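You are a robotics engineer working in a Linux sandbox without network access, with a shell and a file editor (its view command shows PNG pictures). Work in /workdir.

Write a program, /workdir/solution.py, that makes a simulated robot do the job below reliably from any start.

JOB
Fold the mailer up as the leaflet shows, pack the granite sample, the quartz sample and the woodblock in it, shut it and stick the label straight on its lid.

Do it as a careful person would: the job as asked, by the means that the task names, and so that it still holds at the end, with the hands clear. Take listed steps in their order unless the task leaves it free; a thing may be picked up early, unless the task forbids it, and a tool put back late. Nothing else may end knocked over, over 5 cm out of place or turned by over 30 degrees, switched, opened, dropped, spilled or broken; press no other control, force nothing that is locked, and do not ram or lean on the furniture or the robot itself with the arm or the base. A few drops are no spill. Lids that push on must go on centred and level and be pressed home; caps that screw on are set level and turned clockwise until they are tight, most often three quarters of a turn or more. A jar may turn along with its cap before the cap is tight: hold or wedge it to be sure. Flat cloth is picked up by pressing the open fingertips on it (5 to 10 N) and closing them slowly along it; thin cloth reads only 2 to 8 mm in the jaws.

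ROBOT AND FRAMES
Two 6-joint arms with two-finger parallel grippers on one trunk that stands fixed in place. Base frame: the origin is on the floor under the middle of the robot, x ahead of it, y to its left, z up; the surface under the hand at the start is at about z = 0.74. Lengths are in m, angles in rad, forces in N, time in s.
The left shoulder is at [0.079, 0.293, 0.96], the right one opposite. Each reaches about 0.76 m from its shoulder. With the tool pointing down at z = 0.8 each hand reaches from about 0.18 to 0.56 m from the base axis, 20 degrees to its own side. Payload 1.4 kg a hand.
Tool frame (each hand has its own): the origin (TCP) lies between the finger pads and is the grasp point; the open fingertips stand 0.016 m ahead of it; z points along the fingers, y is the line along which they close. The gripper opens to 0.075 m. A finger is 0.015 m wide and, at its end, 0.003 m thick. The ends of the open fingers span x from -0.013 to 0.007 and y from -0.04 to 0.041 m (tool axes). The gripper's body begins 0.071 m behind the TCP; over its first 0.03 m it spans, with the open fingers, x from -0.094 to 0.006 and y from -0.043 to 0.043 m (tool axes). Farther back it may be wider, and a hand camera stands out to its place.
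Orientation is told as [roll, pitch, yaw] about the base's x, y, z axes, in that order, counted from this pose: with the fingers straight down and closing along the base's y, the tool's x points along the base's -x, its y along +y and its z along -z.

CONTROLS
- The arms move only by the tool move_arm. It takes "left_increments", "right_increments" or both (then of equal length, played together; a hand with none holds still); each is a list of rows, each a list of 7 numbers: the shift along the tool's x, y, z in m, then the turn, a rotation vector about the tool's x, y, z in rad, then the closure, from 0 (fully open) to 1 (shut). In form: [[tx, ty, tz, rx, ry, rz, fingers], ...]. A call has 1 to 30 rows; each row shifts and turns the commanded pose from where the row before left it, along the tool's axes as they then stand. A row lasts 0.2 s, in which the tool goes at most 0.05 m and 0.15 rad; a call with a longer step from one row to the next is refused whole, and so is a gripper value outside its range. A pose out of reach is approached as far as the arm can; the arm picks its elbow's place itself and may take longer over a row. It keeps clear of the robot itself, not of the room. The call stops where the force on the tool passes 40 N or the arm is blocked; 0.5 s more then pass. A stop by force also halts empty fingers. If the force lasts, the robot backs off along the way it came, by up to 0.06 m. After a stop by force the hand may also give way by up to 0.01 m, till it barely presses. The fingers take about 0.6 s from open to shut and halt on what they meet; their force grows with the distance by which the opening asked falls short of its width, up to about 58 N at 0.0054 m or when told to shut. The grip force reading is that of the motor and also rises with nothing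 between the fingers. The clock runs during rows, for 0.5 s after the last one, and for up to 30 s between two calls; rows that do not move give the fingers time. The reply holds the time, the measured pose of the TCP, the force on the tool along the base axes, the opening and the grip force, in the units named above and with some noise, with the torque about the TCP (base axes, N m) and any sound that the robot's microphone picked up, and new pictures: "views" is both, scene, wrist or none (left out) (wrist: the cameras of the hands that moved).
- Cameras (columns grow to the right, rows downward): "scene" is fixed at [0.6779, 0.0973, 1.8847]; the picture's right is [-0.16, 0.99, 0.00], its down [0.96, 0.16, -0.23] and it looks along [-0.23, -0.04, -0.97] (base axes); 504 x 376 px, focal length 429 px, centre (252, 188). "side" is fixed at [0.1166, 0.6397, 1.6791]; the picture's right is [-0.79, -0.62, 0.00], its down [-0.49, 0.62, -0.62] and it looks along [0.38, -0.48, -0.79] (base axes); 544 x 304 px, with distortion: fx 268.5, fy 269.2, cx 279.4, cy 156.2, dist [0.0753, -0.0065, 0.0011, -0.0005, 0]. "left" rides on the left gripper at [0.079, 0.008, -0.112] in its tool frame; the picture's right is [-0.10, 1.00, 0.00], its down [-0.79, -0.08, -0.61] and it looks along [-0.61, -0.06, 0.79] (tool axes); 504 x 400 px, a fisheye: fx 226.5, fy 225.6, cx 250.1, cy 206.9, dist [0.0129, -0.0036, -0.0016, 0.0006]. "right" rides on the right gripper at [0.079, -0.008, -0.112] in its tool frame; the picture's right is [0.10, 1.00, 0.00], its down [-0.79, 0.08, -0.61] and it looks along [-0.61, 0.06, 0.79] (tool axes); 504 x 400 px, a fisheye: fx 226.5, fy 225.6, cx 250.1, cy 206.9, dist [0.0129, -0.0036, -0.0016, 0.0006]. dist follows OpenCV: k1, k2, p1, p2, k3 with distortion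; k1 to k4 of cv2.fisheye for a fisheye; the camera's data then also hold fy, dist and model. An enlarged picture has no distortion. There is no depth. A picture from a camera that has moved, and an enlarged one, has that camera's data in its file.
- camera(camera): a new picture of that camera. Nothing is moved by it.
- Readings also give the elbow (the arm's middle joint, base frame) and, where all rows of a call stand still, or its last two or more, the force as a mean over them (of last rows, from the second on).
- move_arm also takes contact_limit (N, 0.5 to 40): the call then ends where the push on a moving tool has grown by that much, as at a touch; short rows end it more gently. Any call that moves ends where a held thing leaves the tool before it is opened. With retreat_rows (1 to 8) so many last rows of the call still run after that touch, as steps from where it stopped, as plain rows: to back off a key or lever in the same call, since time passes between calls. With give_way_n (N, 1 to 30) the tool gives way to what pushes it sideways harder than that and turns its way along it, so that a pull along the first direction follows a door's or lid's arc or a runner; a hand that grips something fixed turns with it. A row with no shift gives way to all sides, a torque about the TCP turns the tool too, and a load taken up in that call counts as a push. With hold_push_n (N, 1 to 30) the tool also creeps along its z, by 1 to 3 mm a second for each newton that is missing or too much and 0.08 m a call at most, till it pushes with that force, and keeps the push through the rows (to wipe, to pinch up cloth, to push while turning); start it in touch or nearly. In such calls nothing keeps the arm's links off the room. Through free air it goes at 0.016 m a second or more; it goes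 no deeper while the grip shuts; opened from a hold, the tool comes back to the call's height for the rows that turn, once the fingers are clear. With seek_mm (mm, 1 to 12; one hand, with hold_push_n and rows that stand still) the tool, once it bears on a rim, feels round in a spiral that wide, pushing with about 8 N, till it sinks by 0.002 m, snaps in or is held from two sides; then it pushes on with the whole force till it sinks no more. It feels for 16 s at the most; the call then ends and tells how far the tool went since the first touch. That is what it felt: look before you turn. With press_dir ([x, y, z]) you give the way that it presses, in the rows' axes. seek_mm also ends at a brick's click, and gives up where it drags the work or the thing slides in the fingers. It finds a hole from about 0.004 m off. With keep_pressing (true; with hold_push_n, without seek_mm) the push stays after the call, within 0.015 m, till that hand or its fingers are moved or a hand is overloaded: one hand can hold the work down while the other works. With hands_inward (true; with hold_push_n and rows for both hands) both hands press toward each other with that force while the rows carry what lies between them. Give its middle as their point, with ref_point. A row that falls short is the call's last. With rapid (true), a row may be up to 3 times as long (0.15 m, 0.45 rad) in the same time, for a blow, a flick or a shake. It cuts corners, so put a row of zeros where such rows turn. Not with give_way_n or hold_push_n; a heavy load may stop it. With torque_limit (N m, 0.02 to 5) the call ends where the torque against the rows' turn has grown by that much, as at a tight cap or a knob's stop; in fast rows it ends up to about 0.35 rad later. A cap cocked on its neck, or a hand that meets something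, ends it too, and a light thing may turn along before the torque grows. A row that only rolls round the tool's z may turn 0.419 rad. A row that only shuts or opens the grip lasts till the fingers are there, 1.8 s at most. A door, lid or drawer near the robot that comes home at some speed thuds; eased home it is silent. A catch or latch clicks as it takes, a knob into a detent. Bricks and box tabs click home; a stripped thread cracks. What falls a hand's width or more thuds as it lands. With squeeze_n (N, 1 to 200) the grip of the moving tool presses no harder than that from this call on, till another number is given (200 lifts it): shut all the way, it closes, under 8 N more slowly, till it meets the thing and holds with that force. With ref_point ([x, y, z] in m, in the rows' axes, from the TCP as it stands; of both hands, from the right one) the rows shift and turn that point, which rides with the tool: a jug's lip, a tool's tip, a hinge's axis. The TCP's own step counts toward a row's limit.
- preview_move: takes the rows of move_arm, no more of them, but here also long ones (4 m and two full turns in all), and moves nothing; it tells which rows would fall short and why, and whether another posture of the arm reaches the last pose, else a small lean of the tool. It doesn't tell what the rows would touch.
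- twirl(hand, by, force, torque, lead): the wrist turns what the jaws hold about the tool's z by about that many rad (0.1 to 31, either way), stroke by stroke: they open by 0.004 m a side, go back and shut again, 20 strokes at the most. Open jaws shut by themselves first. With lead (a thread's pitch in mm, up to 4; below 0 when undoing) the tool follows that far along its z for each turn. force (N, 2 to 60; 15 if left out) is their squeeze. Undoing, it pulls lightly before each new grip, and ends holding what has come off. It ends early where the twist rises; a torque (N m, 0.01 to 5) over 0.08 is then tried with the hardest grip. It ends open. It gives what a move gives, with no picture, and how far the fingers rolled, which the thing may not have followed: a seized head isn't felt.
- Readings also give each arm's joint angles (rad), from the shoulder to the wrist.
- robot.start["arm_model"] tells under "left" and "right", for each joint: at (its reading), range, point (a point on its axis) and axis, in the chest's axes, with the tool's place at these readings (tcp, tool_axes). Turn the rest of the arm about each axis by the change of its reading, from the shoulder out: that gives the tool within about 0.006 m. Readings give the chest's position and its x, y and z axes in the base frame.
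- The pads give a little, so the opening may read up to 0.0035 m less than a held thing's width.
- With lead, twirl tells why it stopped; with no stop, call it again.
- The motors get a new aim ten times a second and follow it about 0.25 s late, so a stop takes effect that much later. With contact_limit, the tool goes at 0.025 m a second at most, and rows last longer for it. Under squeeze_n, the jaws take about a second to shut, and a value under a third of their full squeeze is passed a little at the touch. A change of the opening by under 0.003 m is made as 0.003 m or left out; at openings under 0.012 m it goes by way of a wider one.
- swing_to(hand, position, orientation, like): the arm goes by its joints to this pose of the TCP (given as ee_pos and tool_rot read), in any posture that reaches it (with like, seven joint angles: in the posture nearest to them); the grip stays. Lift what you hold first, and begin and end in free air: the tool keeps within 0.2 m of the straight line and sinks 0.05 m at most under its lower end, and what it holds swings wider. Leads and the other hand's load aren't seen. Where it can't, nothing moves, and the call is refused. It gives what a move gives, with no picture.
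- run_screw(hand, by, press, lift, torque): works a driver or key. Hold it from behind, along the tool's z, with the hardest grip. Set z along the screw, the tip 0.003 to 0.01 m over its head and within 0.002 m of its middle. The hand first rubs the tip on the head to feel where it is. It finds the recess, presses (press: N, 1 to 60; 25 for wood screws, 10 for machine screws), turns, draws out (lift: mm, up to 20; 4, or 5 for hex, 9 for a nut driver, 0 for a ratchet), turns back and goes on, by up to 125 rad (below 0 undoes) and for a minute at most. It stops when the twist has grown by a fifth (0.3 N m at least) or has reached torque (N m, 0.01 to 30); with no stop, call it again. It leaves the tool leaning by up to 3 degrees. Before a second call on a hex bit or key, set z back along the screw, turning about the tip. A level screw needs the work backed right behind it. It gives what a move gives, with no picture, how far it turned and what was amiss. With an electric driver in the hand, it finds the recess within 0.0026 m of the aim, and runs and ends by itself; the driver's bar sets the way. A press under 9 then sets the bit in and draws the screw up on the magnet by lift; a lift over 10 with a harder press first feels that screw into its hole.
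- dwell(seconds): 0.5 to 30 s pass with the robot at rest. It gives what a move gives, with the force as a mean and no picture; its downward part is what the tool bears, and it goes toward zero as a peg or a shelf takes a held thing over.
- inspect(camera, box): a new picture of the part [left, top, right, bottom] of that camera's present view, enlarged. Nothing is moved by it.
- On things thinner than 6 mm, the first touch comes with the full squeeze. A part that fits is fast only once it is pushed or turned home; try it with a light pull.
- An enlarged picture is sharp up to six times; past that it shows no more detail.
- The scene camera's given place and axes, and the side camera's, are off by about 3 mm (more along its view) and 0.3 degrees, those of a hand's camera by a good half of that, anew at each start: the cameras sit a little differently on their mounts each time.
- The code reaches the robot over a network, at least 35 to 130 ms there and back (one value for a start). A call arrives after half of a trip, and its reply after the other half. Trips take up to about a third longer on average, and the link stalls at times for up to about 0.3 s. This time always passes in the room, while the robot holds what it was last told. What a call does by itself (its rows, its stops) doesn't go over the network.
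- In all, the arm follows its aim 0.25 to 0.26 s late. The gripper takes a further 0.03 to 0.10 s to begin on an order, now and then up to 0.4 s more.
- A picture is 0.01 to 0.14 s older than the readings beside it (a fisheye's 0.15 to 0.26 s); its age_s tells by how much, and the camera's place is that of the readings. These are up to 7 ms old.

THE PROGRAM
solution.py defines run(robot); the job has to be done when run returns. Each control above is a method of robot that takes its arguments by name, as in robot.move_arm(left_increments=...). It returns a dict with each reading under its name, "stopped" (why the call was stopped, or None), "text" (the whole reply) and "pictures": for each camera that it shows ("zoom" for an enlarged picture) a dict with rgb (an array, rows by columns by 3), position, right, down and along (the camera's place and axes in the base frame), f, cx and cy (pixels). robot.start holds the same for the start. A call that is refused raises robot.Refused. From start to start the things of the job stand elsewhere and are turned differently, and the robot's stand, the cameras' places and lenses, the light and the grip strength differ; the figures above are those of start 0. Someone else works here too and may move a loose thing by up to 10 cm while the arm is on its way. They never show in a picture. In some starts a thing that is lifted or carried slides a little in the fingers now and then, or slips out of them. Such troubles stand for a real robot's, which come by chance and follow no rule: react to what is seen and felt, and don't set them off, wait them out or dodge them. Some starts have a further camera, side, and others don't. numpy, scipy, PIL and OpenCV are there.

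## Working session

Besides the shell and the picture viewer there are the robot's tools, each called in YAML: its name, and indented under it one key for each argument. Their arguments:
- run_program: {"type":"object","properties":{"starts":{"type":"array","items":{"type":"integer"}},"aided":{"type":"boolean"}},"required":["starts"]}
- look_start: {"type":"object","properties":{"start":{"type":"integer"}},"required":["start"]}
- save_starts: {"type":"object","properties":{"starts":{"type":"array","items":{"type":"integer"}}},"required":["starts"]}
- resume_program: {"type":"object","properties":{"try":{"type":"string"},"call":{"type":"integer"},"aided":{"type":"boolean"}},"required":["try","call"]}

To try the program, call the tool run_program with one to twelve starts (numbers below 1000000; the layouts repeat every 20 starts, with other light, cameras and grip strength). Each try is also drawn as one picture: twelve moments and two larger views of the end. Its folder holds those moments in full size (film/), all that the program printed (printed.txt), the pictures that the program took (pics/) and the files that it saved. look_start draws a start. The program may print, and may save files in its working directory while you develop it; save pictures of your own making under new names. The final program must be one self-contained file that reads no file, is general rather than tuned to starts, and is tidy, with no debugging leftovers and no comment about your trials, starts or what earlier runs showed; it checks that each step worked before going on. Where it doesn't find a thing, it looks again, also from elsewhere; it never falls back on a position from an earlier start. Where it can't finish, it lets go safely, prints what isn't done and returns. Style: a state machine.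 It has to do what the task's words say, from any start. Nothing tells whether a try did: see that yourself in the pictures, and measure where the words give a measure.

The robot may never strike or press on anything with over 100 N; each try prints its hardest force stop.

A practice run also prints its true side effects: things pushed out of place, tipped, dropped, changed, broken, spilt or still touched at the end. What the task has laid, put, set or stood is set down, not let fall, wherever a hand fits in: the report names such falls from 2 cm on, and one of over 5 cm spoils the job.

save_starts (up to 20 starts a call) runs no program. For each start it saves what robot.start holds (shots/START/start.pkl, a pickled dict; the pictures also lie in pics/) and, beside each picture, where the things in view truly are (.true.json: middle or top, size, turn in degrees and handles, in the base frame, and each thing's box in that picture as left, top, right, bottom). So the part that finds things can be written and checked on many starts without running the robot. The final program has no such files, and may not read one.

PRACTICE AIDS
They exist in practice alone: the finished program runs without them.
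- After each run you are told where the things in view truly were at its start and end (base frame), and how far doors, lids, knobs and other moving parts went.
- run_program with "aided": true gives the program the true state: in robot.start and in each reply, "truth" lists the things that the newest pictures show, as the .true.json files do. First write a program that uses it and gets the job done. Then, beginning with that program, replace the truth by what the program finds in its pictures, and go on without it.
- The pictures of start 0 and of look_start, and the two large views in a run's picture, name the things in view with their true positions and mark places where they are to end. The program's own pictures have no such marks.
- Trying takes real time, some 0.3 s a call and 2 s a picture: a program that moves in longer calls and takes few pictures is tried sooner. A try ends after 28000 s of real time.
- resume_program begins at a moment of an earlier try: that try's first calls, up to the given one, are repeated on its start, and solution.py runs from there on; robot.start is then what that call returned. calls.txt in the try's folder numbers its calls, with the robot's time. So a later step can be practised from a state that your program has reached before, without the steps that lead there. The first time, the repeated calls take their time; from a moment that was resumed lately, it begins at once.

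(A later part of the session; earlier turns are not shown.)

```bash
cd /workdir && cat src/g_work.py src/g_x_arrange.py
```

```text
BERTHS = (-52, 0, 52)
OTHER = {"left": "right", "right": "left"}
SHOULDER = {hand: np.array([0.06, 0.3 * s, 0.96]) for hand, s in SIDE.items()}


def misplacement(mailer, goal):
    """How far the mailer is from a pose, in units of 8 mm and 3 degrees."""
    return max(abs(wrap(goal.yaw - mailer.yaw)) / 0.05, np.linalg.norm((goal.p - mailer.p)[:2]) / 0.008)


class Flap:
    """A panel that turns about its crease, from `out` toward `up`; all in the mailer's frame (mm, degrees, N)."""

    def __init__(self, crease, out, length, up=(0, 0, 1)):
        self.crease, self.out, self.up = np.array(crease, float), np.array(out, float), np.array(up, float)
        self.length = length

    def along(self, angle):
        c, s = cos_sin(angle)
        return self.out * c + self.up * s

    def at(self, angle, radius, behind=0.0):
        return self.crease + self.along(angle) * radius - self.along(angle + 90) * behind

    def push(self, angle, inward, onward):
        return self.along(angle + 90) * onward - self.along(angle) * inward


def hand_up(pose):
    """The way from the fingertips to the wrist in the mailer's frame."""
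    return -(rot(EZ, math.pi / 2) @ tool(*pose))[:, 2]


def blend(x, marks, values):
    return np.array([np.interp(x, marks, column) for column in zip(*values)])


def sweep(first, last, step):
    return np.linspace(first, last, math.ceil(abs(last - first) / step) + 1)


def land(u, v, z=CARD, push=4.0, over=110.0, **aim):
    """The way down onto a level surface, ending with a push on it."""
    return [dict(at=(u, v, over), push=(0, 0, 0), **aim), dict(at=(u, v, z + 14)), dict(at=(u, v, z - 1), pace=4),
            dict(push=(0, 0, -push))]


class Bench:
    """Moves and looks in the mailer's own frame.

    Ways are written for the right hand as the one that acts and the left as its helper, in mm, degrees and N,
    with the tool as (heading, tilt, lean) and a heading of 0 toward the lid. For the left hand they are mirrored."""

    def __init__(self, robot):
        self.rig = Rig(robot)
        self.arms = self.rig.arms
        self.mailer = self.station = None
        self.hand = "right"
        self.in_work, self.doubtful = (), ()
        self.blocks, self.berths = [], list(BERTHS)

    def to_base(self, point):
        flip, out = np.array([-SIDE[self.hand], 1, 1]), dict(point)
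        if "at" in point:
            out["at"] = self.mailer.at(*flip * point["at"])
        if "push" in point:
            out["push"] = self.mailer.R @ (flip * point["push"])
        if "tool" in point:
            R = point["tool"] if np.ndim(point["tool"]) == 2 else tool(*point["tool"])
            mirror = np.diag([1, flip[0], 1])
            out["tool"] = self.mailer.R @ rot(EZ, math.pi / 2) @ mirror @ R @ mirror
        for key, factor in (("pad", int(flip[0])), ("gap", MM), ("pace", MM)):
            if key in point:
                out[key] = point[key] * factor
        return out

    def ways(self, act, helper):
        return {hand: [self.to_base(p) for p in way]
                for hand, way in ((self.hand, act), (OTHER[self.hand], helper)) if way}

    def work(self, act=(), helper=(), rest=0, **options):
        self.rig.go(self.ways(act, helper), rest, **options)

    def place_of(self, hand):
        """Where a hand's fingertips are, as the ways name places."""
        return (self.arms[hand].tip - self.mailer.p) @ self.mailer.R / MM * (-SIDE[self.hand], 1, 1)

    def aim_of(self, hand):
        return (self.arms[hand].aim["at"] - self.mailer.p) @ self.mailer.R / MM * (-SIDE[self.hand], 1, 1)

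    def lift_off(self, hand, height=110.0):
        """The way straight up from wherever the hand is."""
        u, v, z = self.aim_of(hand)
        return [dict(push=(0, 0, 0)), dict(at=(u, v, max(z, height)))]

    def press_on(self, hand, spot, push, pose):
        """Sets a hand's shut fingertips down on a narrow spot; what it misses from just above is made up for."""
        role, spot = "act" if hand == self.hand else "helper", np.array(spot, float)
        over = dict(at=(*spot[:2], max(self.aim_of(hand)[2], spot[2] + 15)), tool=pose, gap=0, pad=0, push=(0, 0, 0))
        self.work(**{role: [over, dict(at=spot + (0, 0, 10), pace=15)]}, rest=2)
        spot -= (self.place_of(hand) - self.aim_of(hand)) * (1, 1, 0)
        self.work(**{role: [dict(at=spot - (0, 0, 1), pace=4), dict(push=(0, 0, -push), rows=3)]}, rest=2)

    def park(self, *hands):
        """Takes hands up and back to their own sides, out of the scene camera's way."""
        ways = {}
        for hand in hands:
            at = self.arms[hand].aim["at"]
            ways[hand] = [dict(push=NO_PUSH), dict(at=np.r_[at[:2], max(at[2], 0.88)], pace=0.04),
                          dict(at=np.array([0.21, 0.46 * SIDE[hand], 0.93]), tool=tool(40 * SIDE[hand]), pad=0, pace=0.04)]
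        self.rig.go(ways)

    def observe(self, hand=None, expect=None, spread=8.0):
        """Finds the mailer anew in a picture, and the angles of the panels that `expect` has one or more guesses for."""
        view = self.rig.look(hand) if hand else self.rig.overview(self.mailer.at(0, 47, 0))
        expect = {**dict.fromkeys(self.doubtful, (0, 20, 50, 88)), **(expect or {})}
        doubt = np.diag([0.008, 0.008, 0.001, 0.003, 0.003, 0.04]) ** 2
        guesses = [dict(zip(expect, angles)) for angles in itertools.product(*map(np.atleast_1d, expect.values()))]

        def best_fit(mailer):
            fits = [fit_mailer(view, mailer.folded(angles), doubt, dict.fromkeys(expect, spread)) for angles in guesses]
            return max(((agreeing, seen) for seen, _, agreeing in fits), key=merit_of)

        agreeing, seen = best_fit(self.mailer)
        if agreeing < 150:
            found = best_fit(search_near(view, self.mailer.folded(guesses[0])))
            if found[0] > agreeing + 25:
                agreeing, seen = found
        if agreeing < 40:
            raise Trouble("the mailer is not to be made out")
        self.mailer = Mailer(seen.p, rot(EZ, seen.yaw), seen.angles)
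        return agreeing

    def angle(self, part):
        """How far a panel is folded; of a pair, the one on the acting hand's side."""
        return self.mailer.angles[part if part in PANELS else f"{self.hand} {part}"]

    def require(self, name, least):
        if self.mailer.angles[name] < least:
            raise Trouble(f"the {name} panel is folded by {self.mailer.angles[name]:.0f} degrees only")


STRAIGHT = -math.pi / 2
RIM = RIM_PLACE[::7] * MM


def room_taken(marks, widths):
    """Points (m) all over the room that the hands take low beside the mailer, which is so wide (mm) at these v."""
    return np.array([(u, v) for v in sweep(marks[0], marks[-1], 10)
                     for u in np.linspace(-1, 1, 17) * np.interp(v, marks, widths)]) * MM


ROOM_TO_BEND = room_taken((-140, -50, -40, 75, 80, 160), (215, 205, 283, 307, 212, 219))
ROOM_TO_FOLD = room_taken((-140, -50, -40, 20, 30, 140), (145, 145, 235, 235, 150, 150))
ROOM_TO_PRY = room_taken((-30, 30), (262, 262))


def laid_out(points, mailer):
    return mailer.p[:2] + points @ mailer.R[:2, :2].T


def hub_of(mailer):
    """The pose of the flat blank's middle."""
    return np.r_[mailer.at(0, 47, 0)[:2], mailer.yaw]


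def around_hub(hub, angles=None):
    return Mailer.lying(*(hub[:2] - rot(EZ, hub[2])[:2, 1] * 47 * MM), hub[2], angles)


class Arranging(Bench):
    """The states that find everything and bring the blank to where it can be folded. Each returns the next one's name."""

    def survey(self):
        self.mailer = search_blank(self.look_over()[0])
        if self.mailer is None:
            raise Trouble("the blank is not to be seen")
        return "calibrate"

    def calibrate(self):
        scene, shots = self.look_over(self.mailer.at(0, 47, 0), 0.33)[1], []
        for hand, s in SIDE.items():
            x, y, _ = self.mailer.at(0, 47, 0) - SHOULDER[hand]
            bearing = np.clip(-s * math.degrees(math.atan2(y, x)), 0, 42)
            for swing, heading, tilt, lean, far, z in (
                    (-10, -40, 10, 0, 0.32, 0.84), (0, -15, 30, -20, 0.46, 0.81), (5, 15, 10, 18, 0.38, 0.80),
                    (-10, 60, 30, 0, 0.41, 0.81), (16, 60, 8, -15, 0.35, 0.80), (0, 10, 20, 0, 0.33, 0.84)):
                out = np.array(cos_sin(-s * (bearing + swing))) * min(far, math.hypot(x, y) + 0.04)
                pose = tool(-s * (bearing + swing + heading), tilt, -s * lean)
                self.rig.go({hand: [dict(at=np.r_[SHOULDER[hand][:2] + out, z], tool=pose, gap=0.0)]}, rest=2)
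                shots.append((hand, *self.rig.snap(hand)))
            self.park(hand)
        self.mailer, used = self.rig.calibrate(shots, scene, self.mailer)
        if used < 3:
            raise Trouble("the hand cameras do not find the blank")
        self.edge, before = near_edge(self.rig.place_scene(self.rig.scene)), self.mailer
        self.observe()
        if misplacement(self.mailer, before) > 1.5:
            raise Trouble("the blank has been moved meanwhile")
        return "plan"

    def look_over(self, around=None, half=0.3):
        """The scene with both arms swung aside, and an enlarged part of it if a place is given."""
        self.park(*SIDE)
        self.rig.go({hand: [dict(at=np.array([0.12, 0.52 * s, 0.93]), tool=tool(72 * s))] for hand, s in SIDE.items()}, rest=1)
        views = [self.rig.overview()] + ([] if around is None else [self.rig.overview(around, half)])
        self.park(*SIDE)
        return views

    def take_stock(self):
        """Finds the feeder, the samples that are still outside, and the free part of the table."""
        view = self.look_over()[0]
        label = search_label(view)
        if label is None:
            raise Trouble("the label is not to be seen")
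        self.label = fit_label(view, label)[0]
        self.feeder = feeder_boxes(self.label)
        evidence = strangeness(view, self.mailer, self.feeder)
        self.blocks = search_blocks(view, evidence, self.edge, len(self.berths))
        if len(self.blocks) < len(self.berths):
            raise Trouble("a sample is not to be seen")
        taken = bulky(table_map(view, evidence, LOW, HIGH, CELL))
        taken[:round((self.edge + 0.05 - LOW[0]) / CELL)] = False
        taken[:round((0.1 - LOW[0]) / CELL)] = True
        self.taken = taken
        self.ground = Ground(taken, [box.corners for box in self.feeder])

    def best_place(self, points, xs, ys, turns=(0,)):
        """The mailer's pose nearest to the handiest one at which these points stay clear of everything fixed."""
        def cost(x, y, turn):
            room = self.ground.room(laid_out(points, Mailer.lying(x, y, STRAIGHT + turn))).min()
            return 30 * max(0.02 - room, 0) + abs(y - 0.05) + 2 * abs(x - xs[0]) + 0.5 * abs(turn)

        x, y, turn = min(itertools.product(xs, ys, turns), key=lambda pose: cost(*pose))
        return Mailer.lying(x, y, STRAIGHT + turn)

    def route(self, goal):
        """The poses, one for each stroke, by which the blank gets to the goal clear of everything fixed."""
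        start, end, options = hub_of(self.mailer), hub_of(goal), []
        for turn in wrap(end[2] - start[2]) + np.array([0, -2, 2]) * math.pi:
            if abs(turn) < 4.2:
                last = np.r_[end[:2], start[2] + turn]
                options += [[start, last]] + [
                    [start, *(np.array([x, y, start[2] + share * turn]) for share in shares), last]
                    for x in np.arange(self.edge + 0.14, 0.51, 0.02) for y in np.arange(-0.1, 0.26, 0.02)
                    for shares in ((0,), (0.5,), (1,), (0, 1))]

        def strokes(legs):
            return np.concatenate([legs[:1]] + [np.linspace(a, b, 1 + math.ceil(max(
                abs(b[2] - a[2]) / 0.56, np.linalg.norm(b[:2] - a[:2]) / 0.13, 0.1)))[1:] for a, b in zip(legs, legs[1:])])

        def cost(hubs):
            fine = np.linspace(hubs[:-1], hubs[1:], 6)[1:].reshape(-1, 3)
            spots = (fine[:, 0] + 1j * fine[:, 1])[:, None] + np.exp(1j * fine[:, 2:]) * ((RIM - (0, 47 * MM)) @ (1, 1j))
            room = self.ground.room(np.stack([spots.real, spots.imag], -1)).min(1)
            overhang = np.maximum(self.edge - 0.05 - spots.real.min(1), 0)
            return (10 * np.maximum(0.02 - room, 0) + overhang).sum() + 0.1 * len(hubs) + np.abs(np.diff(hubs[:, :2], axis=0)).sum()

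        return [around_hub(hub) for hub in min(map(strokes, options), key=cost)[1:]]

    def plan(self):
        """Chooses where the walls and ears are bent, where all the rest is done, and the way there."""
        self.observe()
        self.take_stock()
        lanes = np.arange(0, 0.095, 0.01)
        self.last_place = self.best_place(np.r_[RIM, ROOM_TO_FOLD], [0.395], lanes)
        depths = [self.edge + 0.11 if 0.11 < x - self.edge < 0.14 else x for x in (0.395, 0.382, 0.37)]
        self.middle_place = self.best_place(np.r_[RIM, ROOM_TO_BEND], depths, np.arange(0, 0.165, 0.01), (0, -0.07, -0.14))
        if self.middle_place.p[1] <= lanes[-1] and abs(self.middle_place.yaw - STRAIGHT) < 0.01 and self.middle_place.p[0] > 0.38:
            self.last_place = self.middle_place
        self.strokes = self.route(self.middle_place)
        passed = [self.mailer, *self.strokes, self.last_place]
        outlines = [laid_out(RIM, around_hub(hub_of(a) + t * np.r_[hub_of(b)[:2] - hub_of(a)[:2], wrap(b.yaw - a.yaw)]))
                    for a, b in zip(passed, passed[1:]) for t in np.linspace(0, 1, 7)]
        self.zone = Ground(np.zeros_like(self.taken), outlines + [laid_out(ROOM_TO_PRY, self.middle_place)])
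        return "clear"

    def clear(self):
        """Slides one sample out of the blank's and the hands' way."""
        in_way = [b for b in self.blocks if self.zone.room(Box(b, BLOCK).corners).min() < 0.006]
        _, block, goal = max((self.better_place(block, self.zone) for block in in_way), key=merit_of, default=(0, None, None))
        if goal is None:
            return "to_middle"
        self.drag(block, goal)
        self.take_stock()
        return "clear"

    def in_the_way(self, block, tray=None):
        """The table and all that stands on it, but for this block."""
        boxes = [Box((0.6, 0, 0), (0.9, 2, 0.1), TABLE - 0.115), *self.feeder] + [Box(b, BLOCK) for b in self.others(block)]
        if tray:
            boxes += [Box((*tray.p[:2], tray.yaw), (0.21, 0.124, 0.068)),
                      Box((*tray.at(0, 59, 0)[:2], tray.yaw), (0.296, 0.024, 0.176), TABLE + 0.062)]
        return boxes

    def others(self, block):
        return [b for b in self.blocks if np.linalg.norm(b[:2] - block[:2]) > 0.03]

    @staticmethod
    def hand_for(block):
        return "left" if block[1] > 0.05 else "right"

    def grasp_for(self, block, boxes):
        """The best way to take a block by its long sides: its merit, the heading and the tilt."""
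        arm, options = self.arms[self.hand_for(block)], []
        for heading in math.degrees(block[2]) + np.array([0, 180]):
            for tilt in (30, 37):
                aims = [dict(at=np.r_[block[:2], TABLE + z], tool=tool(heading, tilt), pad=0, gap=0.07) for z in (0.007, 0.05, 0.1)]
                options.append((min(0.02, *(arm.leeway(aim, boxes) for aim in aims)) - tilt * 1e-4, heading, tilt))
        return max(options)

    def better_place(self, block, zone=None):
        """Where a block can be slid to so that it is out of the zone and easy to take: merit, the block, the place."""
        panels = [p + RIM_PLACE[RIM_PANEL == n] @ R[:, :2].T * MM for n, (R, p) in enumerate(self.mailer.frames().values())]
        ground = Ground(self.taken, [box.corners for box in self.feeder] + [Box(b, BLOCK).corners for b in self.others(block)]
                        + [points for points in panels if points[:, 2].min() < TABLE + 0.03])
        rim, boxes = Box(block, BLOCK).corners[::2], self.in_the_way(block, self.last_place)
        rim = np.r_[rim, (rim + rim[[1, 3, 0, 2]]) / 2]
        best = (-np.inf, block, None)
        for bearing, far in itertools.product(range(0, 360, 15), np.arange(0.03, 0.25, 0.03)):
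            shift = np.array([*cos_sin(bearing), 0]) * far
            room = ground.room(rim + np.outer(np.linspace(0, 1, 9), shift)[:, None]).min(1)
            free = min(room[-1] - 0.012, (rim + shift)[:, 0].min() - self.edge - 0.012, room.min() - min(room[0] - 0.003, 0.008),
                       zone.room(rim + shift).min() - 0.018 if zone else 1)
            if free >= 0 and 0.2 < np.linalg.norm((block + shift - SHOULDER[self.hand_for(block)])[:2]) < 0.56:
                merit = max(self.grasp_for(block + shift, boxes)[0], -0.03) - 0.04 * far + 0.2 * min(room[-1], 0.04)
                best = max(best, (merit, block, block + shift), key=merit_of)
        return best

    def hover(self, hand, spot, height, pose, gap):
        arm = self.arms[hand]
        self.rig.go({hand: [dict(at=np.r_[arm.aim["at"][:2], max(arm.aim["at"][2], TABLE + 0.11)], push=NO_PUSH),
                            dict(at=np.r_[spot[:2], TABLE + 0.11], tool=pose, gap=gap, pad=0),
                            dict(at=np.r_[spot[:2], TABLE + height])]}, rest=2)

    def sight_block(self, hand, block):
        """The block as the hand's camera finds it from above."""
        view = self.rig.look(hand)
        seen, clearness = fit_box(view, strangeness(view, self.mailer, self.feeder), block, BLOCK)
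        if clearness < 0.5 or np.linalg.norm(seen[:2] - block[:2]) > 0.025:
            raise Trouble("the sample no longer lies where it was")
        return seen

    def drag(self, block, goal):
        """Slides a block with the fingertips pressed on its top."""
        hand, boxes = self.hand_for(block), self.in_the_way(block, self.mailer if self.mailer.angles["back"] > 45 else None)
        spots = [np.r_[p[:2], TABLE + z] for p in np.linspace(block, goal, 4) for z in (0.02, 0.1)]
        x, y, _ = (block + goal) / 2 - SHOULDER[hand]

        def merit(swing, tilt):
            pose = tool(math.degrees(math.atan2(y, x)) + swing, tilt)
            room = min(self.arms[hand].leeway(dict(at=at, tool=pose, pad=0, gap=0), boxes) for at in spots)
            return min(room, 0.02) - 1e-4 * tilt - 3e-5 * abs(swing)

        swing, tilt = max(itertools.product((0, -30, 30, -60, 60), (8, 18, 27, 35, 42)), key=lambda pose: merit(*pose))
        self.hover(hand, block, 0.05, tool(math.degrees(math.atan2(y, x)) + swing, tilt), 0.0)
        start = self.sight_block(hand, block)
        count = math.ceil(np.linalg.norm(goal[:2] - start[:2]) / 0.01)
        self.slide({hand: np.linspace(*(np.r_[p[:2], TABLE + BLOCK[2] + 0.002] for p in (start, goal)), count + 1)})

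    def slide(self, paths, press=5.0):
        """Sets fingertips down at the starts of their paths and draws them along; what they lag is made up for."""
        self.rig.go({hand: [dict(at=path[0] + 0.014 * EZ)] for hand, path in paths.items()}, rest=2)
        ways = {}
        for hand, path in paths.items():
            miss = (self.arms[hand].tip - self.arms[hand].aim["at"]) * (1, 1, 0)
            ways[hand] = [dict(at=path[0] - miss, pace=0.004), dict(push=-press * EZ, rows=2)]
            for before, at in zip(path, path[1:]):
                step = at - before
                ways[hand].append(dict(at=at, push=0.55 * press * step / (np.linalg.norm(step) + 0.002) - press * EZ))
        for _ in range(3):
            going = self.rig.move(ways, rest=1)
            short = {hand: (path[-1] - self.arms[hand].tip) * (1, 1, 0) for hand, path in paths.items()}
            if not going or max(map(np.linalg.norm, short.values())) < 0.004:
                break
            ways = {hand: [dict(at=self.arms[hand].aim["at"] + 1.3 * short[hand], rows=2)] for hand in paths}
        self.note("slid")
        self.rig.go({hand: [dict(at=np.r_[self.arms[hand].tip[:2], path[-1][2]], push=NO_PUSH, rows=2),
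                            dict(at=np.r_[self.arms[hand].tip[:2], TABLE + 0.1])] for hand, path in paths.items()}, rest=1)

    def stroke_grips(self, poses):
        """For each hand, the path of a spot on the mailer through these poses and the tool's axes for pressing on it."""
        spots = [(62, 5)]
        if self.mailer.angles["right outer"] < 20:
            spots += [(140, 20), (70, 90), (65, 190), (0, 200)]
        if self.mailer.angles["front"] < 5:
            spots += [(70, -90), (0, -85)]
        paths = [np.array([pose.at(s * u, v, CARD + 1) for pose in poses]) for u, v in spots for s in (-1, 1)]
        options = {hand: [] for hand in SIDE}
        raised = [points[points[:, 2] > TABLE + 0.02] for points in (
            pose.carried(np.r_[FACE_PANEL, RIM_PANEL], np.r_[FACE_PLACE, RIM_PLACE])[0] for pose in (poses[0], poses[-1]))]
        stances = list(itertools.product((15, 45, 75), (0,))) + [(0, 15), (20, 15)]
        for (hand, arm), path, (inward, lean) in itertools.product(self.arms.items(), paths, stances):
            far = np.linalg.norm((path - SHOULDER[hand])[:, :2], axis=1).max()
            pose = tool(-inward * SIDE[hand], np.interp(far, (0.36, 0.6), (5, 38)), -lean * SIDE[hand])
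            aims = [dict(at=at, tool=pose, pad=0, gap=0) for at in path[[0, len(path) // 2, -1]]]
            room = min(0.02, path[:, 0].min() - self.edge - 0.01, *(arm.leeway(aim, self.feeder) for aim in aims))
            bulks = [arm.bulk(aim) for aim in aims]
            for points, (centres, radii) in zip(raised, bulks[::2]):
                room = (cdist(points, centres) - radii - 0.01).min(initial=room)
            options[hand].append((room - 3e-5 * (inward + 3 * lean) - 0.01 * far, path, pose, bulks))

        def merit(left, right):
            apart = min((cdist(a, b) - ra[:, None] - rb).min() for (a, ra), (b, rb) in zip(left[3], right[3]))
            span = np.linalg.norm(left[1][0] - right[1][0])
            return min(left[0], right[0], 0.5 * (apart - 0.03), 0.3 * (span - 0.1)) + 0.2 * (left[0] + right[0])

        best = [sorted(found, key=merit_of)[-14:] for found in options.values()]
        return {hand: grip[1:3] for hand, grip in zip(SIDE, max(itertools.product(*best), key=lambda pair: merit(*pair)))}

    def stroke(self, goal):
        """Slides and turns the mailer to a pose close by, with a fingertip of each hand pressed on it.

        The fingertips creep on the card, so they go somewhat farther than the mailer is to."""
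        start = hub_of(self.mailer)
        step = np.r_[1.17 * (hub_of(goal) - start)[:2], 1.3 * wrap(goal.yaw - self.mailer.yaw)]
        count = math.ceil(max(abs(step[2]) / 0.05, np.linalg.norm(step[:2]) / 0.01, 3))
        poses = [around_hub(hub, self.mailer.angles) for hub in np.linspace(start, start + step, count + 1)]
        grips, ways = self.stroke_grips(poses), {}
        for hand, (path, pose) in grips.items():
            at = self.arms[hand].aim["at"]
            height = max(at[2], TABLE + 0.1)
            ways[hand] = [dict(at=np.r_[at[:2], height]), dict(at=np.r_[path[0][:2], height], gap=0.0, pad=0, tool=pose)]
        self.rig.go(ways, rest=2)
        self.observe("right")
        if misplacement(self.mailer, poses[0]) < 2.5:
            self.slide({hand: path for hand, (path, _) in grips.items()}, 11)
            self.mailer = goal.folded(self.mailer.angles)
            self.observe("right")

    def place(self, goal, leeway=1.0):
        """Strokes the mailer to a pose, to within so many times 8 mm and 3 degrees."""
        for _ in range(5):
            if misplacement(self.mailer, goal) < leeway:
                return
            self.stroke(goal)
        if misplacement(self.mailer, goal) > 2.4 * leeway:
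            raise Trouble("the mailer does not slide to its place")

    def to_middle(self):
        for goal in self.strokes[:-1]:
            self.place(goal, 4)
        self.place(self.middle_place)
        self.station = self.middle_place
        return "raise_front"

    def to_last_place(self):
        self.station = self.last_place
        self.place(self.station)
        return "back_wall"
```

```bash
cd /workdir && cat src/i_pack.py src/j_lid.py src/k_label.py src/l_run.py dev.py
```

```text
class Packing(Folding):
    """The states that put the samples into the tray."""

    def pick(self, hand, block):
        """Takes a block up from the table. Returns the hand's tilt and how high above the table its tips were."""
        arm, boxes = self.arms[hand], self.in_the_way(block, self.mailer)
        self.hover(hand, block, 0.045, tool(*self.grasp_for(block, boxes)[1:]), OPEN)
        block = self.sight_block(hand, block)
        _, heading, tilt = self.grasp_for(block, boxes)
        miss = arm.tip - arm.aim["at"]
        self.rig.go({hand: [dict(at=np.r_[block[:2], TABLE + 0.04] - miss, tool=tool(heading, tilt)),
                            dict(at=np.r_[block[:2], TABLE + 0.008] - miss, pace=0.008), dict(rows=1),
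                            dict(gap=0.03, rows=4)]}, rest=2, squeeze_n=200)
        self.note("gripped")
        if not 0.035 < arm.width < 0.044:
            raise Trouble("the sample is not in the jaws")
        return tilt, (arm.tip[2] - TABLE) / MM

    def stow(self, berth, tilt, height):
        """Sets the held block down on the tray's floor."""
        arm, lean = self.arms[self.hand], -7 * np.sign(berth)
        weight = (0, 0, 1.0)
        self.rig.go({self.hand: [dict(at=np.r_[arm.tip[:2], TABLE + 0.1], pace=0.02, push=EZ)]}, carrying=True)
        self.work([dict(at=(215, -20, 100), tool=(0, tilt, 0), push=weight, pace=22),
                   dict(at=(berth, -8, 100), tool=(0, tilt, lean), pace=22)], rest=2, carrying=True)
        self.observe(self.hand)
        self.work([dict(at=(berth, 2, 45), pace=15)], rest=2, carrying=True)
        spot = np.array([berth, 2, CARD + height]) - (self.place_of(self.hand) - self.aim_of(self.hand)) * (1, 1, 0)
        self.work([dict(at=spot, pace=6), dict(push=(0, 0, -2), rows=2)], rest=1, carrying=True)
        self.note("set down")
        self.work([dict(gap=47, push=(0, 0, 0), rows=2), dict(rows=2), dict(at=(*spot[:2], 30), pace=10), dict(at=(berth, -10, 110)), dict(at=(190, -40, 130))])
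        self.note("stowed")

    def pack(self):
        """Packs one sample, the one that is easiest to take."""
        self.take_stock()
        merits = [self.grasp_for(block, self.in_the_way(block, self.mailer))[0] for block in self.blocks]
        block = self.blocks[np.argmax(merits)]
        self.hand = self.hand_for(block)
        if max(merits) < 0.003:
            _, block, goal = max(map(self.better_place, self.blocks), key=merit_of)
            if goal is None:
                raise Trouble("there is no room to take a sample")
            self.drag(block, goal)
            return "pack"
        berth = self.berths[0 if self.hand == "left" else -1]
        self.stow(berth * -SIDE[self.hand], *self.pick(self.hand, block))
        self.berths.remove(berth)
        return "pack" if self.berths else "wings"


class Closing(Packing):
    """The states that bend the lid's flaps and shut it."""

    def steady(self):
        """The helper presses on the top of its side wall, leaning well away from the lid."""
        self.work(helper=[dict(at=(-103, -25, 120), tool=(-10, 36, -28), gap=0, pad=0)], rest=2)
        self.observe(OTHER[self.hand])
        self.press_on(OTHER[self.hand], (-101, -25, 69), 16, (-10, 36, -28))
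        self.note("hold")

    def wing(self):
        """The shut fingertips come from the side and swing the wing round until it nearly meets the lid."""
        def finger(a, behind=3.0, force=1.7):
            flap = Flap((92, 59 - 6 * cos_sin(a)[0] * bool(force), 120), (1, 0, 0), 54.5, (0, -1, 0))
            return dict(at=flap.at(a, 41, behind + np.interp(a, (0, 70), (5, 0))), push=flap.push(a, 0, force),
                        tool=blend(a, (0, 60, 110, 165), [(0, 4, 60), (0, 12, 58), (0, 40, 45), (0, 58, 20)]))

        first = finger(0, 22, 0)
        self.work([dict(first, at=first["at"] + (45, -30, 10), gap=0, pad=0), dict(at=first["at"] + (45, 0, 0)), first])
        for begin, end in ((0, 45), (54, 99), (108, 162)):
            self.work([finger(a) for a in sweep(begin, end, 9)], rest=1)
            self.note("wing")
        self.rig.wait(8)
        self.work([finger(a, force=0) for a in sweep(162, 75, 22)] + [dict(at=(140, -10, 130))], rest=2)
        self.note("wing bent", (self.hand, "side"))
        self.mailer = self.mailer.folded({self.hand + " wing": 90})

    def wings(self):
        for self.hand in ("left", "right"):
            self.steady()
            self.wing()
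            if self.hand == "left":
                self.work(helper=self.lift_off("right", 120))
        return "tuck"

    @staticmethod
    def tuck_flap(lid, u=0.0):
        """The tuck flap for a lid shut by so many degrees; its angle counts from upright."""
        crease = Flap((u, 59, 64.5), (0, 0, 1), 114.4, (0, -1, 0)).at(lid, 114.4)
        return Flap(crease, (0, 0, 1), 57.6, (0, -1, 0))

    def tuck(self):
        """The tuck flap is taken by its corner and cranked over."""
        self.hand = "right"

        def grip(angle, out=0.0, force=0.0):
            lid = np.interp(angle, (0, 40, 105), (0, 0, -27))
            pose = rot(EY, -math.radians(lid + angle)) @ tool(90, 48)
            at = self.tuck_flap(lid, 46).at(lid + angle, 32) - out * rot(EZ, math.pi / 2) @ pose[:, 2]
            return dict(at=at, tool=pose, push=(0, force * (1.2 - lid / 20), 0))

        self.work([dict(at=(170, 20, 200), tool=(60, 45, 0)), dict(grip(0, 60), gap=70, pad=0), dict(grip(0), pace=15), dict(gap=0, rows=4)],
                  rest=2, squeeze_n=200)
        self.note("gripped", (self.hand, "side"))
        for begin, end in ((0, 78), (84, 105)):
            self.work([grip(a, force=1) for a in sweep(begin, end, 6)], rest=1)
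            self.note("cranked", (self.hand, "side"))
        self.work([grip(a) for a in sweep(105, 52, 8)] + [dict(gap=30, rows=3), grip(52, 60)], rest=1)
        self.note("tuck bent", (self.hand, "side"))
        self.observe(self.hand, {"lid": -5, "tuck": 54})
        return "shut"

    def shut(self):
        """One fingertip keeps the tuck flap bent in while the other draws the lid down, and then presses it home."""
        self.hand = "right"
        cover = Flap((40, 59, 64.5), (0, 0, 1), 114.4, (0, -1, 0))

        def jaws(lid, tuck, spare=0.0, closing=0.0):
            flap, swing = self.tuck_flap(lid, 40), np.interp(lid, (5, 60), (-4, 28))
            radius = np.interp(lid, (10, 50, 70), (45, 42, 32))
            depth, aside = radius * np.array(cos_sin(180 + swing - lid - tuck))
            gap = aside + max(depth, 0) * math.tan(math.radians(max(lid - swing, 0))) + 3
            push = flap.push(lid + tuck, 0, np.interp(tuck, (50, 95), (0, 2.6))) + cover.push(lid, 0, closing)
            return dict(at=flap.at(lid + tuck, radius, 1.5) + (0, 0, 3), tool=rot(EY, -math.radians(swing)) @ tool(90, 42),
                        gap=min(gap + spare, 75), pad=1, push=push, rows=3)

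        lid, tuck = self.mailer.angles["lid"], self.mailer.angles["tuck"]
        first = jaws(lid, tuck, 26)
        self.work([dict(at=(130, -10, 235), tool=(70, 45, 0)), dict(first, at=first["at"] + (0, 0, 25))],
                  self.lift_off("left", 100) + [dict(at=(-170, -30, 130))], rest=1)
        self.note("over", (self.hand, "side"))
        self.work([first, jaws(lid + 3, 70, 22, -0.5), jaws(lid + 5, 85, 20, -0.7), jaws(lid + 5, 100, 18, -0.7), jaws(lid + 5, 114, 16, -0.3)], rest=1)
        self.note("pushed", (self.hand, "side"))
        closing = 2.6
        for lid in (lid + 9, 17, 26, 35, 44, 52, 59, 65, 70):
            self.work([jaws(lid, np.interp(lid, (35, 52, 62, 72), (109, 113, 113, 108)), 0, closing)], rest=1)
            self.note("pushed %d %.1f" % (lid, closing), (self.hand, "side") if lid in (35, 59, 70) else None)
            closing = np.clip(closing + 0.09 * (self.aim_of(self.hand) - self.place_of(self.hand)) @ cover.along(lid + 70), 1, 6)
        self.work([dict(at=cover.at(75, 88, 4.5), tool=rot(EY, -0.2) @ tool(90, 40), pad=-1, gap=44, push=(0, -1, -3), rows=3),
                   dict(at=cover.at(81, 93, 4.5), tool=(90, 36, 0), gap=50, rows=3)], rest=1)
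        self.note("opened", (self.hand, "side"))
        self.work([dict(at=cover.at(90, 95, 3), pace=5, push=(0, 0, -4)), dict(push=(0, 0, -8), rows=2)], rest=2)
        self.note("pressed", (self.hand, "side"))
        self.work(self.lift_off("right", 130), rest=2)
        self.mailer = self.mailer.folded({"lid": 91, "tuck": 88})
        self.note("shut", ("right", "side", "scene"))
        return "take_label"


LABEL_BERTH = 22
PINCHED = 14


def pincers(heading, pitch, spin):
    """The tool pointing so many degrees below level, jaws one above the other, and turned by `spin` in their plane."""
    return tool(heading, 90 - pitch) @ rot(EZ, -math.pi / 2) @ rot(EY, math.radians(spin))


class Labelling(Closing):
    """The states that take the label and stick it on."""

    def label_grip(self, label):
        """The pitch at the feeder, the spin and the pitch over the lid that leave the arm most room."""
        arm, ahead = self.arms["right"], ahead_of(label)
        edge = np.r_[label[:2], LABEL_LEVEL] - 0.04 * ahead
        boxes = [Box((0.6, 0, 0), (1, 2, 0.2), TABLE - 0.2), feeder_boxes(label + 0.012 * ahead)[0]]

        def room(places, heading, spin):
            return max((min(0.02, *(arm.leeway(dict(at=at, tool=pincers(heading, pitch, spin), pad=1, gap=0.02), boxes)
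                                    for at in places)) - 2e-4 * pitch, pitch) for pitch in range(25, 61, 5))

        options = []
        for spin in range(-30, 31, 10):
            taking = room([edge + 0.014 * (ahead - EZ), edge - 0.012 * (ahead + EZ), edge + 0.05 * EZ], math.degrees(label[2]), spin)
            laying = room([self.mailer.at(LABEL_BERTH, v, z) for v, z in ((-10, 115), (-25, 68), (-55, 72))],
                          math.degrees(self.mailer.yaw) + 90, spin)
            options.append((min(taking[0], laying[0]) + 0.3 * (taking[0] + laying[0]) - 1e-4 * abs(spin), taking[1], spin, laying[1]))
        return max(options)[1:]

    def take_label(self):
        self.hand = "right"
        self.take_stock()
        arm, (label, clearness) = self.arms["right"], fit_label(self.look_over(np.r_[self.label[:2], LABEL_LEVEL], 0.11)[1], self.label)
        pitch, self.spin, self.pitch = self.label_grip(label)
        ahead = ahead_of(label)
        edge = np.r_[label[:2], LABEL_LEVEL] - 0.04 * ahead
        below = PINCHED * math.tan(math.radians(pitch)) + 2
        pose = pincers(math.degrees(label[2]), pitch, self.spin)

        def place(depth, height):
            return edge + (depth * ahead + height * EZ) * MM

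        gap = min((below + 12) / cos_sin(pitch)[0], 70)
        self.rig.go({"right": [dict(at=place(-12, 50), tool=pose, gap=gap * MM, pad=1), dict(at=place(-12, -below), pace=0.012)]}, rest=2)
        self.note("before %s %s %s" % (pitch, self.spin, self.pitch), ("right", "label"))
        edge -= arm.tip - arm.aim["at"]
        self.rig.go({"right": [dict(at=place(PINCHED, -below), pace=0.005)]}, rest=2)
        self.note("under", ("right", "label"))
        self.rig.go({"right": [dict(at=place(PINCHED - 1, 0), gap=0.0, rows=8)]}, rest=3, squeeze_n=200)
        self.note("pinched", ("right", "label"))
        self.rig.go({"right": [dict(at=place(PINCHED + 2, 20), pace=0.005)]}, rest=1)
        self.note("peeling", ("right", "label"))
        self.rig.go({"right": [dict(at=place(PINCHED + 14, 50), pace=0.006), dict(at=place(PINCHED + 14, 85), pace=0.01)]}, rest=2)
        self.note("peeled", ("right", "label"))
        return "lay_label"

    def lay_label(self):
        self.hand = "right"
        free, pose = 80 - PINCHED, pincers(0, self.pitch, self.spin)

        def tips(angle, above=0.0):
            c, s = cos_sin(angle)
            return np.array([LABEL_BERTH, 42 - free * c, 66 + free * s + above])

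        self.work([dict(at=tips(self.pitch, 50), tool=pose, pace=15), dict(at=tips(self.pitch, 15), pace=10)], rest=2)
        self.observe("right")
        self.note("over", ("right", "side", "scene"))
        miss = self.place_of("right") - self.aim_of("right")
        self.work([dict(at=tips(self.pitch, 0) - miss, pace=4), dict(at=tips(self.pitch - 12) - miss, pace=4)], rest=2)
        self.note("touched", ("right", "side"))
        self.work([dict(at=tips(a) - miss) for a in sweep(self.pitch - 12, 5, 3)], rest=2)
        self.note("laid", ("right", "side", "scene"))
        self.work(helper=[dict(at=(-40, 25, 130), tool=(-78, 31, -18), gap=0, pad=0)])
        self.press_on("left", (LABEL_BERTH, 24, 68), 6, (-78, 31, -18))
        self.note("held", ("right", "left", "side"))
        self.work([dict(gap=8, rows=3)], rest=1)
        self.note("opened", ("right", "side"))
        self.work([dict(at=tips(5) - miss + (0, -30, 0), pace=4)], rest=1)
        self.note("withdrawn", ("right", "side"))
        self.work([dict(at=(90, -60, 130))], self.lift_off("left", 100), rest=1)
        return "rub"

    def rub(self):
        """The label is rubbed down in three strokes, from the end that already sticks."""
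        self.hand, pose = "right", (20, 38, 0)
        self.work([dict(at=(70, -10, 120), tool=pose, gap=0, pad=0)], [dict(at=(-72, 0, 100), tool=(-30, 30, -25))])
        self.press_on("left", (-72, 0, 67), 16, (-30, 30, -25))
        for u in LABEL_BERTH + np.array([0, 19, -17]):
            self.press_on("right", (u, 42, 69), 3, pose)
            u, v, z = self.aim_of("right")
            self.work([dict(push=(0, -1.5, -3)), dict(at=(u, v - 97, z - 1), pace=7)], [dict(push=(0, 2.5, -16))], rest=1)
            self.note("rubbed")
            self.work(self.lift_off("right", 88), [dict(push=(0, 0, -16))])
        self.park(*SIDE)
        self.note("end", ("side", "scene"))
        return None


ATTEMPTS = 3
FALL_BACK = {"calibrate": "survey", "clear": "plan", "to_middle": "plan", "front_wall": "raise_front", "first_side": "back_wall"}


class Job(Labelling):
    """The state machine. Each state is a method that returns the next one's name, or raises Trouble."""

    def run(self, state="survey"):
        failures = Counter()
        while state:
            try:
                state = self.step(state)
            except Trouble as trouble:
                failures[state] += 1
                print(f"{state}: {trouble}")
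                self.recover()
                if failures[state] == ATTEMPTS:
                    print(f"Not done: the job stops at the step {state}.")
                    return
                state = FALL_BACK.get(state, state)

    def step(self, state):
        following = getattr(self, state)()
        self.in_work = self.doubtful = ()
        return following

    def recover(self):
        """Lets go, takes the hands away and looks at what has become of the mailer."""
        for _ in range(ATTEMPTS):
            try:
                self.rig.move({hand: [dict(push=NO_PUSH, gap=max(arm.aim["gap"], min(arm.width + 0.015, OPEN)), rows=4)]
                               for hand, arm in self.arms.items()}, squeeze_n=200)
                self.rig.move({hand: [dict(at=np.r_[arm.tip[:2], max(arm.tip[2], TABLE + 0.14)], pace=0.012)]
                               for hand, arm in self.arms.items()})
                self.park(*SIDE)
                self.doubtful = self.in_work
                if self.mailer:
                    self.observe()
                if self.station and self.angle("back") < 10 and misplacement(self.mailer, self.station) > 2:
                    self.place(self.station)
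                return
            except Trouble as trouble:
                print(f"letting go: {trouble}")


def run(robot):
    Job(robot).run()


import base64, zlib, pickle, time, traceback
np.set_printoptions(precision=1, suppress=True, linewidth=200)
LOG = open("log.txt", "w"); TRACE = open("trace.pkl", "wb")
def log(*a): print(*a, file=LOG, flush=True)
SHORT = {"front": "front wall", "back": "back wall", "lid": "lid", "tuck": "tuck flap"}
for _s in SIDE:
    SHORT.update({_s + " front ear": _s + " front ear", _s + " back ear": _s + " back ear", _s + " outer": _s + " outer wall",
                  _s + " top": _s + " wall top", _s + " inner": _s + " inner wall", _s + " wing": _s + " lid wing"})
LAYOUTS = [(0.404, 0.047), (0.349, 0.118), (0.415, 0.061), (0.454, -0.037), (0.474, -0.094), (0.36, 0.131), (0.49, -0.028), (0.469, 0.162), (0.34, 0.088), (0.451, 0.098), (0.453, 0.157), (0.448, 0.02), (0.426, 0.05), (0.451, 0.333), (0.472, 0.073), (0.497, 0.134), (0.352, 0.002), (0.449, 0.017), (0.455, 0.194), (0.417, 0.177)]
def abbr(n): return "".join(w[0] for w in n.split()) if " " in n else n[:4]


class Tap:
    """Counts calls and keeps the truth."""
    def __init__(s, robot, n=0):
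        s.r, s.n, s.start, s.Refused, s.truth, s.t = robot, n, robot.start, robot.Refused, {}, robot.start.get("t", 0)
        s.keep(robot.start); s.job = None
        if "left" not in (s.start.get("pictures") or {}):
            dummy = dict(rgb=np.zeros((4, 4, 3), np.uint8), position=[0, 0, 0], right=[1, 0, 0], down=[0, 1, 0], along=[0, 0, 1], f=1, cx=1, cy=1)
            s.start = {**s.start, "pictures": {"left": dummy, "right": dummy}}
    def keep(s, r):
        if r.get("truth"): s.truth = {e["name"]: e for e in r["truth"]}
        s.t = r.get("t", s.t)
    def __getattr__(s, name):
        def call(**k):
            s.n += 1
            r = getattr(s.r, name)(**k); s.keep(r)
            rec = {q: v for q, v in r.items() if q not in ("pictures",)}
            rec.update(n=s.n, call=name, opts={q: v for q, v in k.items() if "incr" not in q}, cams=list(r.get("pictures") or []))
            j = s.job
            if j and j.mailer: rec.update(mailer=(j.mailer.p, j.mailer.R, dict(j.mailer.angles)), hand=j.hand, scene_error=j.rig.scene_error,
                arms={h: dict(offsets=a.offsets, mount=a.mount, shift=a.shift, camera=a.camera, q=a.true_angles - a.offsets, aim=a.aim) for h, a in j.arms.items()})
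            pickle.dump(rec, TRACE); TRACE.flush()
            if name not in ("camera", "inspect"):
                for l in r["text"].split("\n"):
                    if not l.startswith(("t:", "left_", "right_", "chest")) and "joints allow" not in l and l.strip(): log("   TEXT #%d" % s.n, l[:200])
            return r
        return call


class Dev(Job):
    def __init__(s, robot):
        s.tap = Tap(robot); super().__init__(s.tap); s.tap.job = s
    def true_angles(s):
        return {n: s.tap.truth["mailer " + t]["now"] for n, t in SHORT.items() if "mailer " + t in s.tap.truth}
    def true_pose(s):
        m = s.tap.truth.get("mailer")
        if not m or s.mailer is None: return ""
        return "pose err %s %.1f tilt %s" % ((s.mailer.at(0, 0, 1.5) - m["centre"]) @ s.mailer.R * 1000, math.degrees(wrap(s.mailer.yaw - math.radians(m["yaw"]))), m.get("tilt"))
    def hands(s, only_helper=False):
        out = ""
        for h in (s.hand, OTHER[s.hand]):
            a = s.arms[h]
            if (h == s.hand and not only_helper) or np.any(a.aim["push"]):
                out += " %s %s d%s F%s w%.1f/%.0f" % (h[0], np.round(s.aim_of(h)).astype(int), np.round(s.place_of(h) - s.aim_of(h)).astype(int), np.round(a.push @ s.mailer.R * (-SIDE[s.hand], 1, 1)).astype(int), a.width * 1000, a.reading.get(h + '_finger_force', 0))
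        return out
    def note(s, tag, cams=None):
        if "dry" in s.tap.start: return
        if tag in ("hold", "slid"): return log(tag + s.hands(True))
        angles, pose, first = {}, "", s.tap.n + 1
        for c in cams or (s.hand,):
            if c in SIDE: s.rig.look(c)
            elif c in s.cams or c == "label":
                p, size = (s.arms["right"].tip, 0.08) if c == "label" else (s.mailer.at(0, 20, 40), 0.2) if s.mailer.angles["lid"] < 80 else (s.mailer.at(10, 0, 66), 0.09)
                if c == "label": c = "side" if "side" in s.cams else "scene"
                pic = Picture(s.cams[c]); u, v = pic.project(p); k = size * pic.f[0] / np.linalg.norm(p - pic.position); H, W = pic.rgb.shape[:2]
                s.tap.inspect(camera=c, box=[int(max(0, u - k * W / H)), int(max(0, v - k)), int(min(W, u + k * W / H)), int(min(H, v + k))])
            angles.update(s.true_angles()); pose = s.true_pose() or pose
            e = s.tap.truth.get("label")
            if e and hasattr(s, "spin"): angles = {}; pose = "label %s yaw %.1f tilt %s size %s" % ((e["centre"] - s.mailer.p) @ s.mailer.R * 1000, e["yaw"] - math.degrees(s.mailer.yaw), e["tilt"], e["size"])
        log("%s #%d t%.0f" % (tag, first, s.tap.t) + s.hands(), "|", " ".join("%s=%.0f" % (abbr(n), a) for n, a in angles.items() if abs(a) > 1 or abs(s.mailer.angles[n]) > 1), "|", pose)
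    def observe(s, hand=None, expect=None, *a, **k):
        if "dry" in s.tap.start:
            s.mailer = s.mailer.folded({n: float(np.ravel(a)[0]) for n, a in (expect or {}).items()}); return 200
        n = super().observe(hand, expect, *a, **k); t = s.true_angles()
        log("  look #%d %s n=%d" % (s.tap.n, hand, n), " ".join("%s %.0f/%s" % (abbr(m), s.mailer.angles[m], "%.0f" % t[m] if m in t else "?") for m in NAMES[1:] if m in (expect or {}) or abs(t.get(m, s.mailer.angles[m]) - s.mailer.angles[m]) > 3), s.true_pose())
        if CHEAT: s.mailer = s.mailer.folded(t)
        return n
    def true_blocks(s):
        return [np.r_[e["centre"][:2], math.radians(e["yaw"] + 90)] for n, e in s.tap.truth.items() if n.endswith("sample") or n == "woodblock"]
    def take_stock(s):
        super().take_stock(); tb = s.true_blocks(); e = s.tap.truth.get("label")
        err = lambda b, t: "%.0f,%.0f,%.0f" % (*(b[:2] - t[:2]) * 1000, (math.degrees(b[2] - t[2]) + 90) % 180 - 90)
        log("  stock #%d" % s.tap.n, [("%.3f,%.3f" % tuple(b[:2]), err(b, min(tb, key=lambda t: np.linalg.norm(t[:2] - b[:2]))) if tb else "") for b in s.blocks],
            e and err(s.label, np.r_[e["centre"][:2], math.radians(e["yaw"] + 90)]), s.true_pose())
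    def drag(s, b, g):
        log("  drag %.3f,%.3f -> %.3f,%.3f" % (*b[:2], *g[:2])); super().drag(b, g)
    def stroke(s, g, *a):
        m = s.mailer; super().stroke(g, *a)
        log("  stroke (%.3f %.3f %.0f) -> (%.3f %.3f %.0f) miss %s %.1f" % (*m.p[:2], math.degrees(m.yaw), *g.p[:2], math.degrees(g.yaw), (s.mailer.p - g.p)[:2] * 1000, math.degrees(wrap(s.mailer.yaw - g.yaw))))
    def save(s, state):
        keep = pack_up({k: v for k, v in s.__dict__.items() if k not in ("tap", "rig", "arms", "cams", "zone")})
        arms = {h: {k: v for k, v in a.__dict__.items()} for h, a in s.arms.items()}
        for a in arms.values(): a["reading"] = {k: v for k, v in a["reading"].items() if k not in ("pictures", "text", "truth")}
        cams = {c: {k: v for k, v in d.items() if k != "rgb"} | {"shape": np.shape(d["rgb"])} for c, d in s.cams.items()}
        open("state_%03d_%s.pkl" % (s.tap.n, state), "wb").write(zlib.compress(pickle.dumps(dict(state=state, n=s.tap.n, t=s.tap.t, keep=keep, arms=arms, cams=cams, scene_error=s.rig.scene_error))))
    def restore(s, d):
        s.__dict__.update(unpack(d["keep"])); s.tap.n = d["n"]; s.rig.scene_error = d["scene_error"]
        for h, a in d["arms"].items(): s.arms[h].__dict__.update(a)
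        s.cams = {c: {**v, "rgb": np.zeros(v["shape"], np.uint8) + 50} for c, v in d["cams"].items()}
        s.rig.scene = View(s.cams["scene"]); return d["state"] if d["state"] and not START else START


def pack_up(x):
    if type(x).__name__ in ("Box", "Ground", "Mailer"): return {"__class": type(x).__name__, **pack_up(x.__dict__)}
    if isinstance(x, dict): return {k: pack_up(v) for k, v in x.items()}
    if isinstance(x, list): return [pack_up(v) for v in x]
    return x.astype(np.float16) if isinstance(x, np.ndarray) and x.size > 1e4 and x.dtype == np.float32 else x
def unpack(x):
    if isinstance(x, dict) and "__class" in x:
        o = object.__new__(globals()[x["__class"]]); o.__dict__.update({k: unpack(v) for k, v in x.items() if k != "__class"}); return o
    if isinstance(x, dict): return {k: unpack(v) for k, v in x.items()}
    if isinstance(x, list): return [unpack(v) for v in x]
    return x.astype(np.float32) if isinstance(x, np.ndarray) and x.dtype == np.float16 else x


def dev_step(s, state):
    if state == STOP: return None
    s.visits = getattr(s, "visits", 0) + 1
    if s.visits > 60: return None
    log("== %s #%d t%.0f" % (state, s.tap.n, s.tap.t))
    try: state = Job.step(s, state)
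    except Trouble as e:
        log("TROUBLE %s" % e); s.note("failed", ("left", "right", "side"))
        if not RETRY: return None
        raise
    s.tap.dwell(seconds=0.5); s.save(state); return state
Dev.step = dev_step


def run(robot):
    job = Dev(robot); state = "survey"
    if "scene" in (robot.start.get("pictures") or {}) and robot.start.get("t", 0) == 0:
        m = job.tap.truth.get("mailer"); job.layout = m and int(np.argmin(np.linalg.norm(np.array(LAYOUTS) - m["centre"][:2], axis=1)))
        job.cams = {c: d for c, d in robot.start["pictures"].items() if c in ("scene", "side")}
    else:
        saved = [pickle.loads(zlib.decompress(base64.b64decode(b))) for b in SAVED]
        key = lambda r: np.r_[r["left_ee_pos"], r["right_ee_pos"]]
        state = job.restore(min(saved, key=lambda d: np.linalg.norm(key(d["arms"]["left"]["reading"]) - key(robot.start)) if "left_ee_pos" in robot.start else 0))
    try: job.run(state)
    except Exception as e:
        log(traceback.format_exc()); print("CRASH", e)
```

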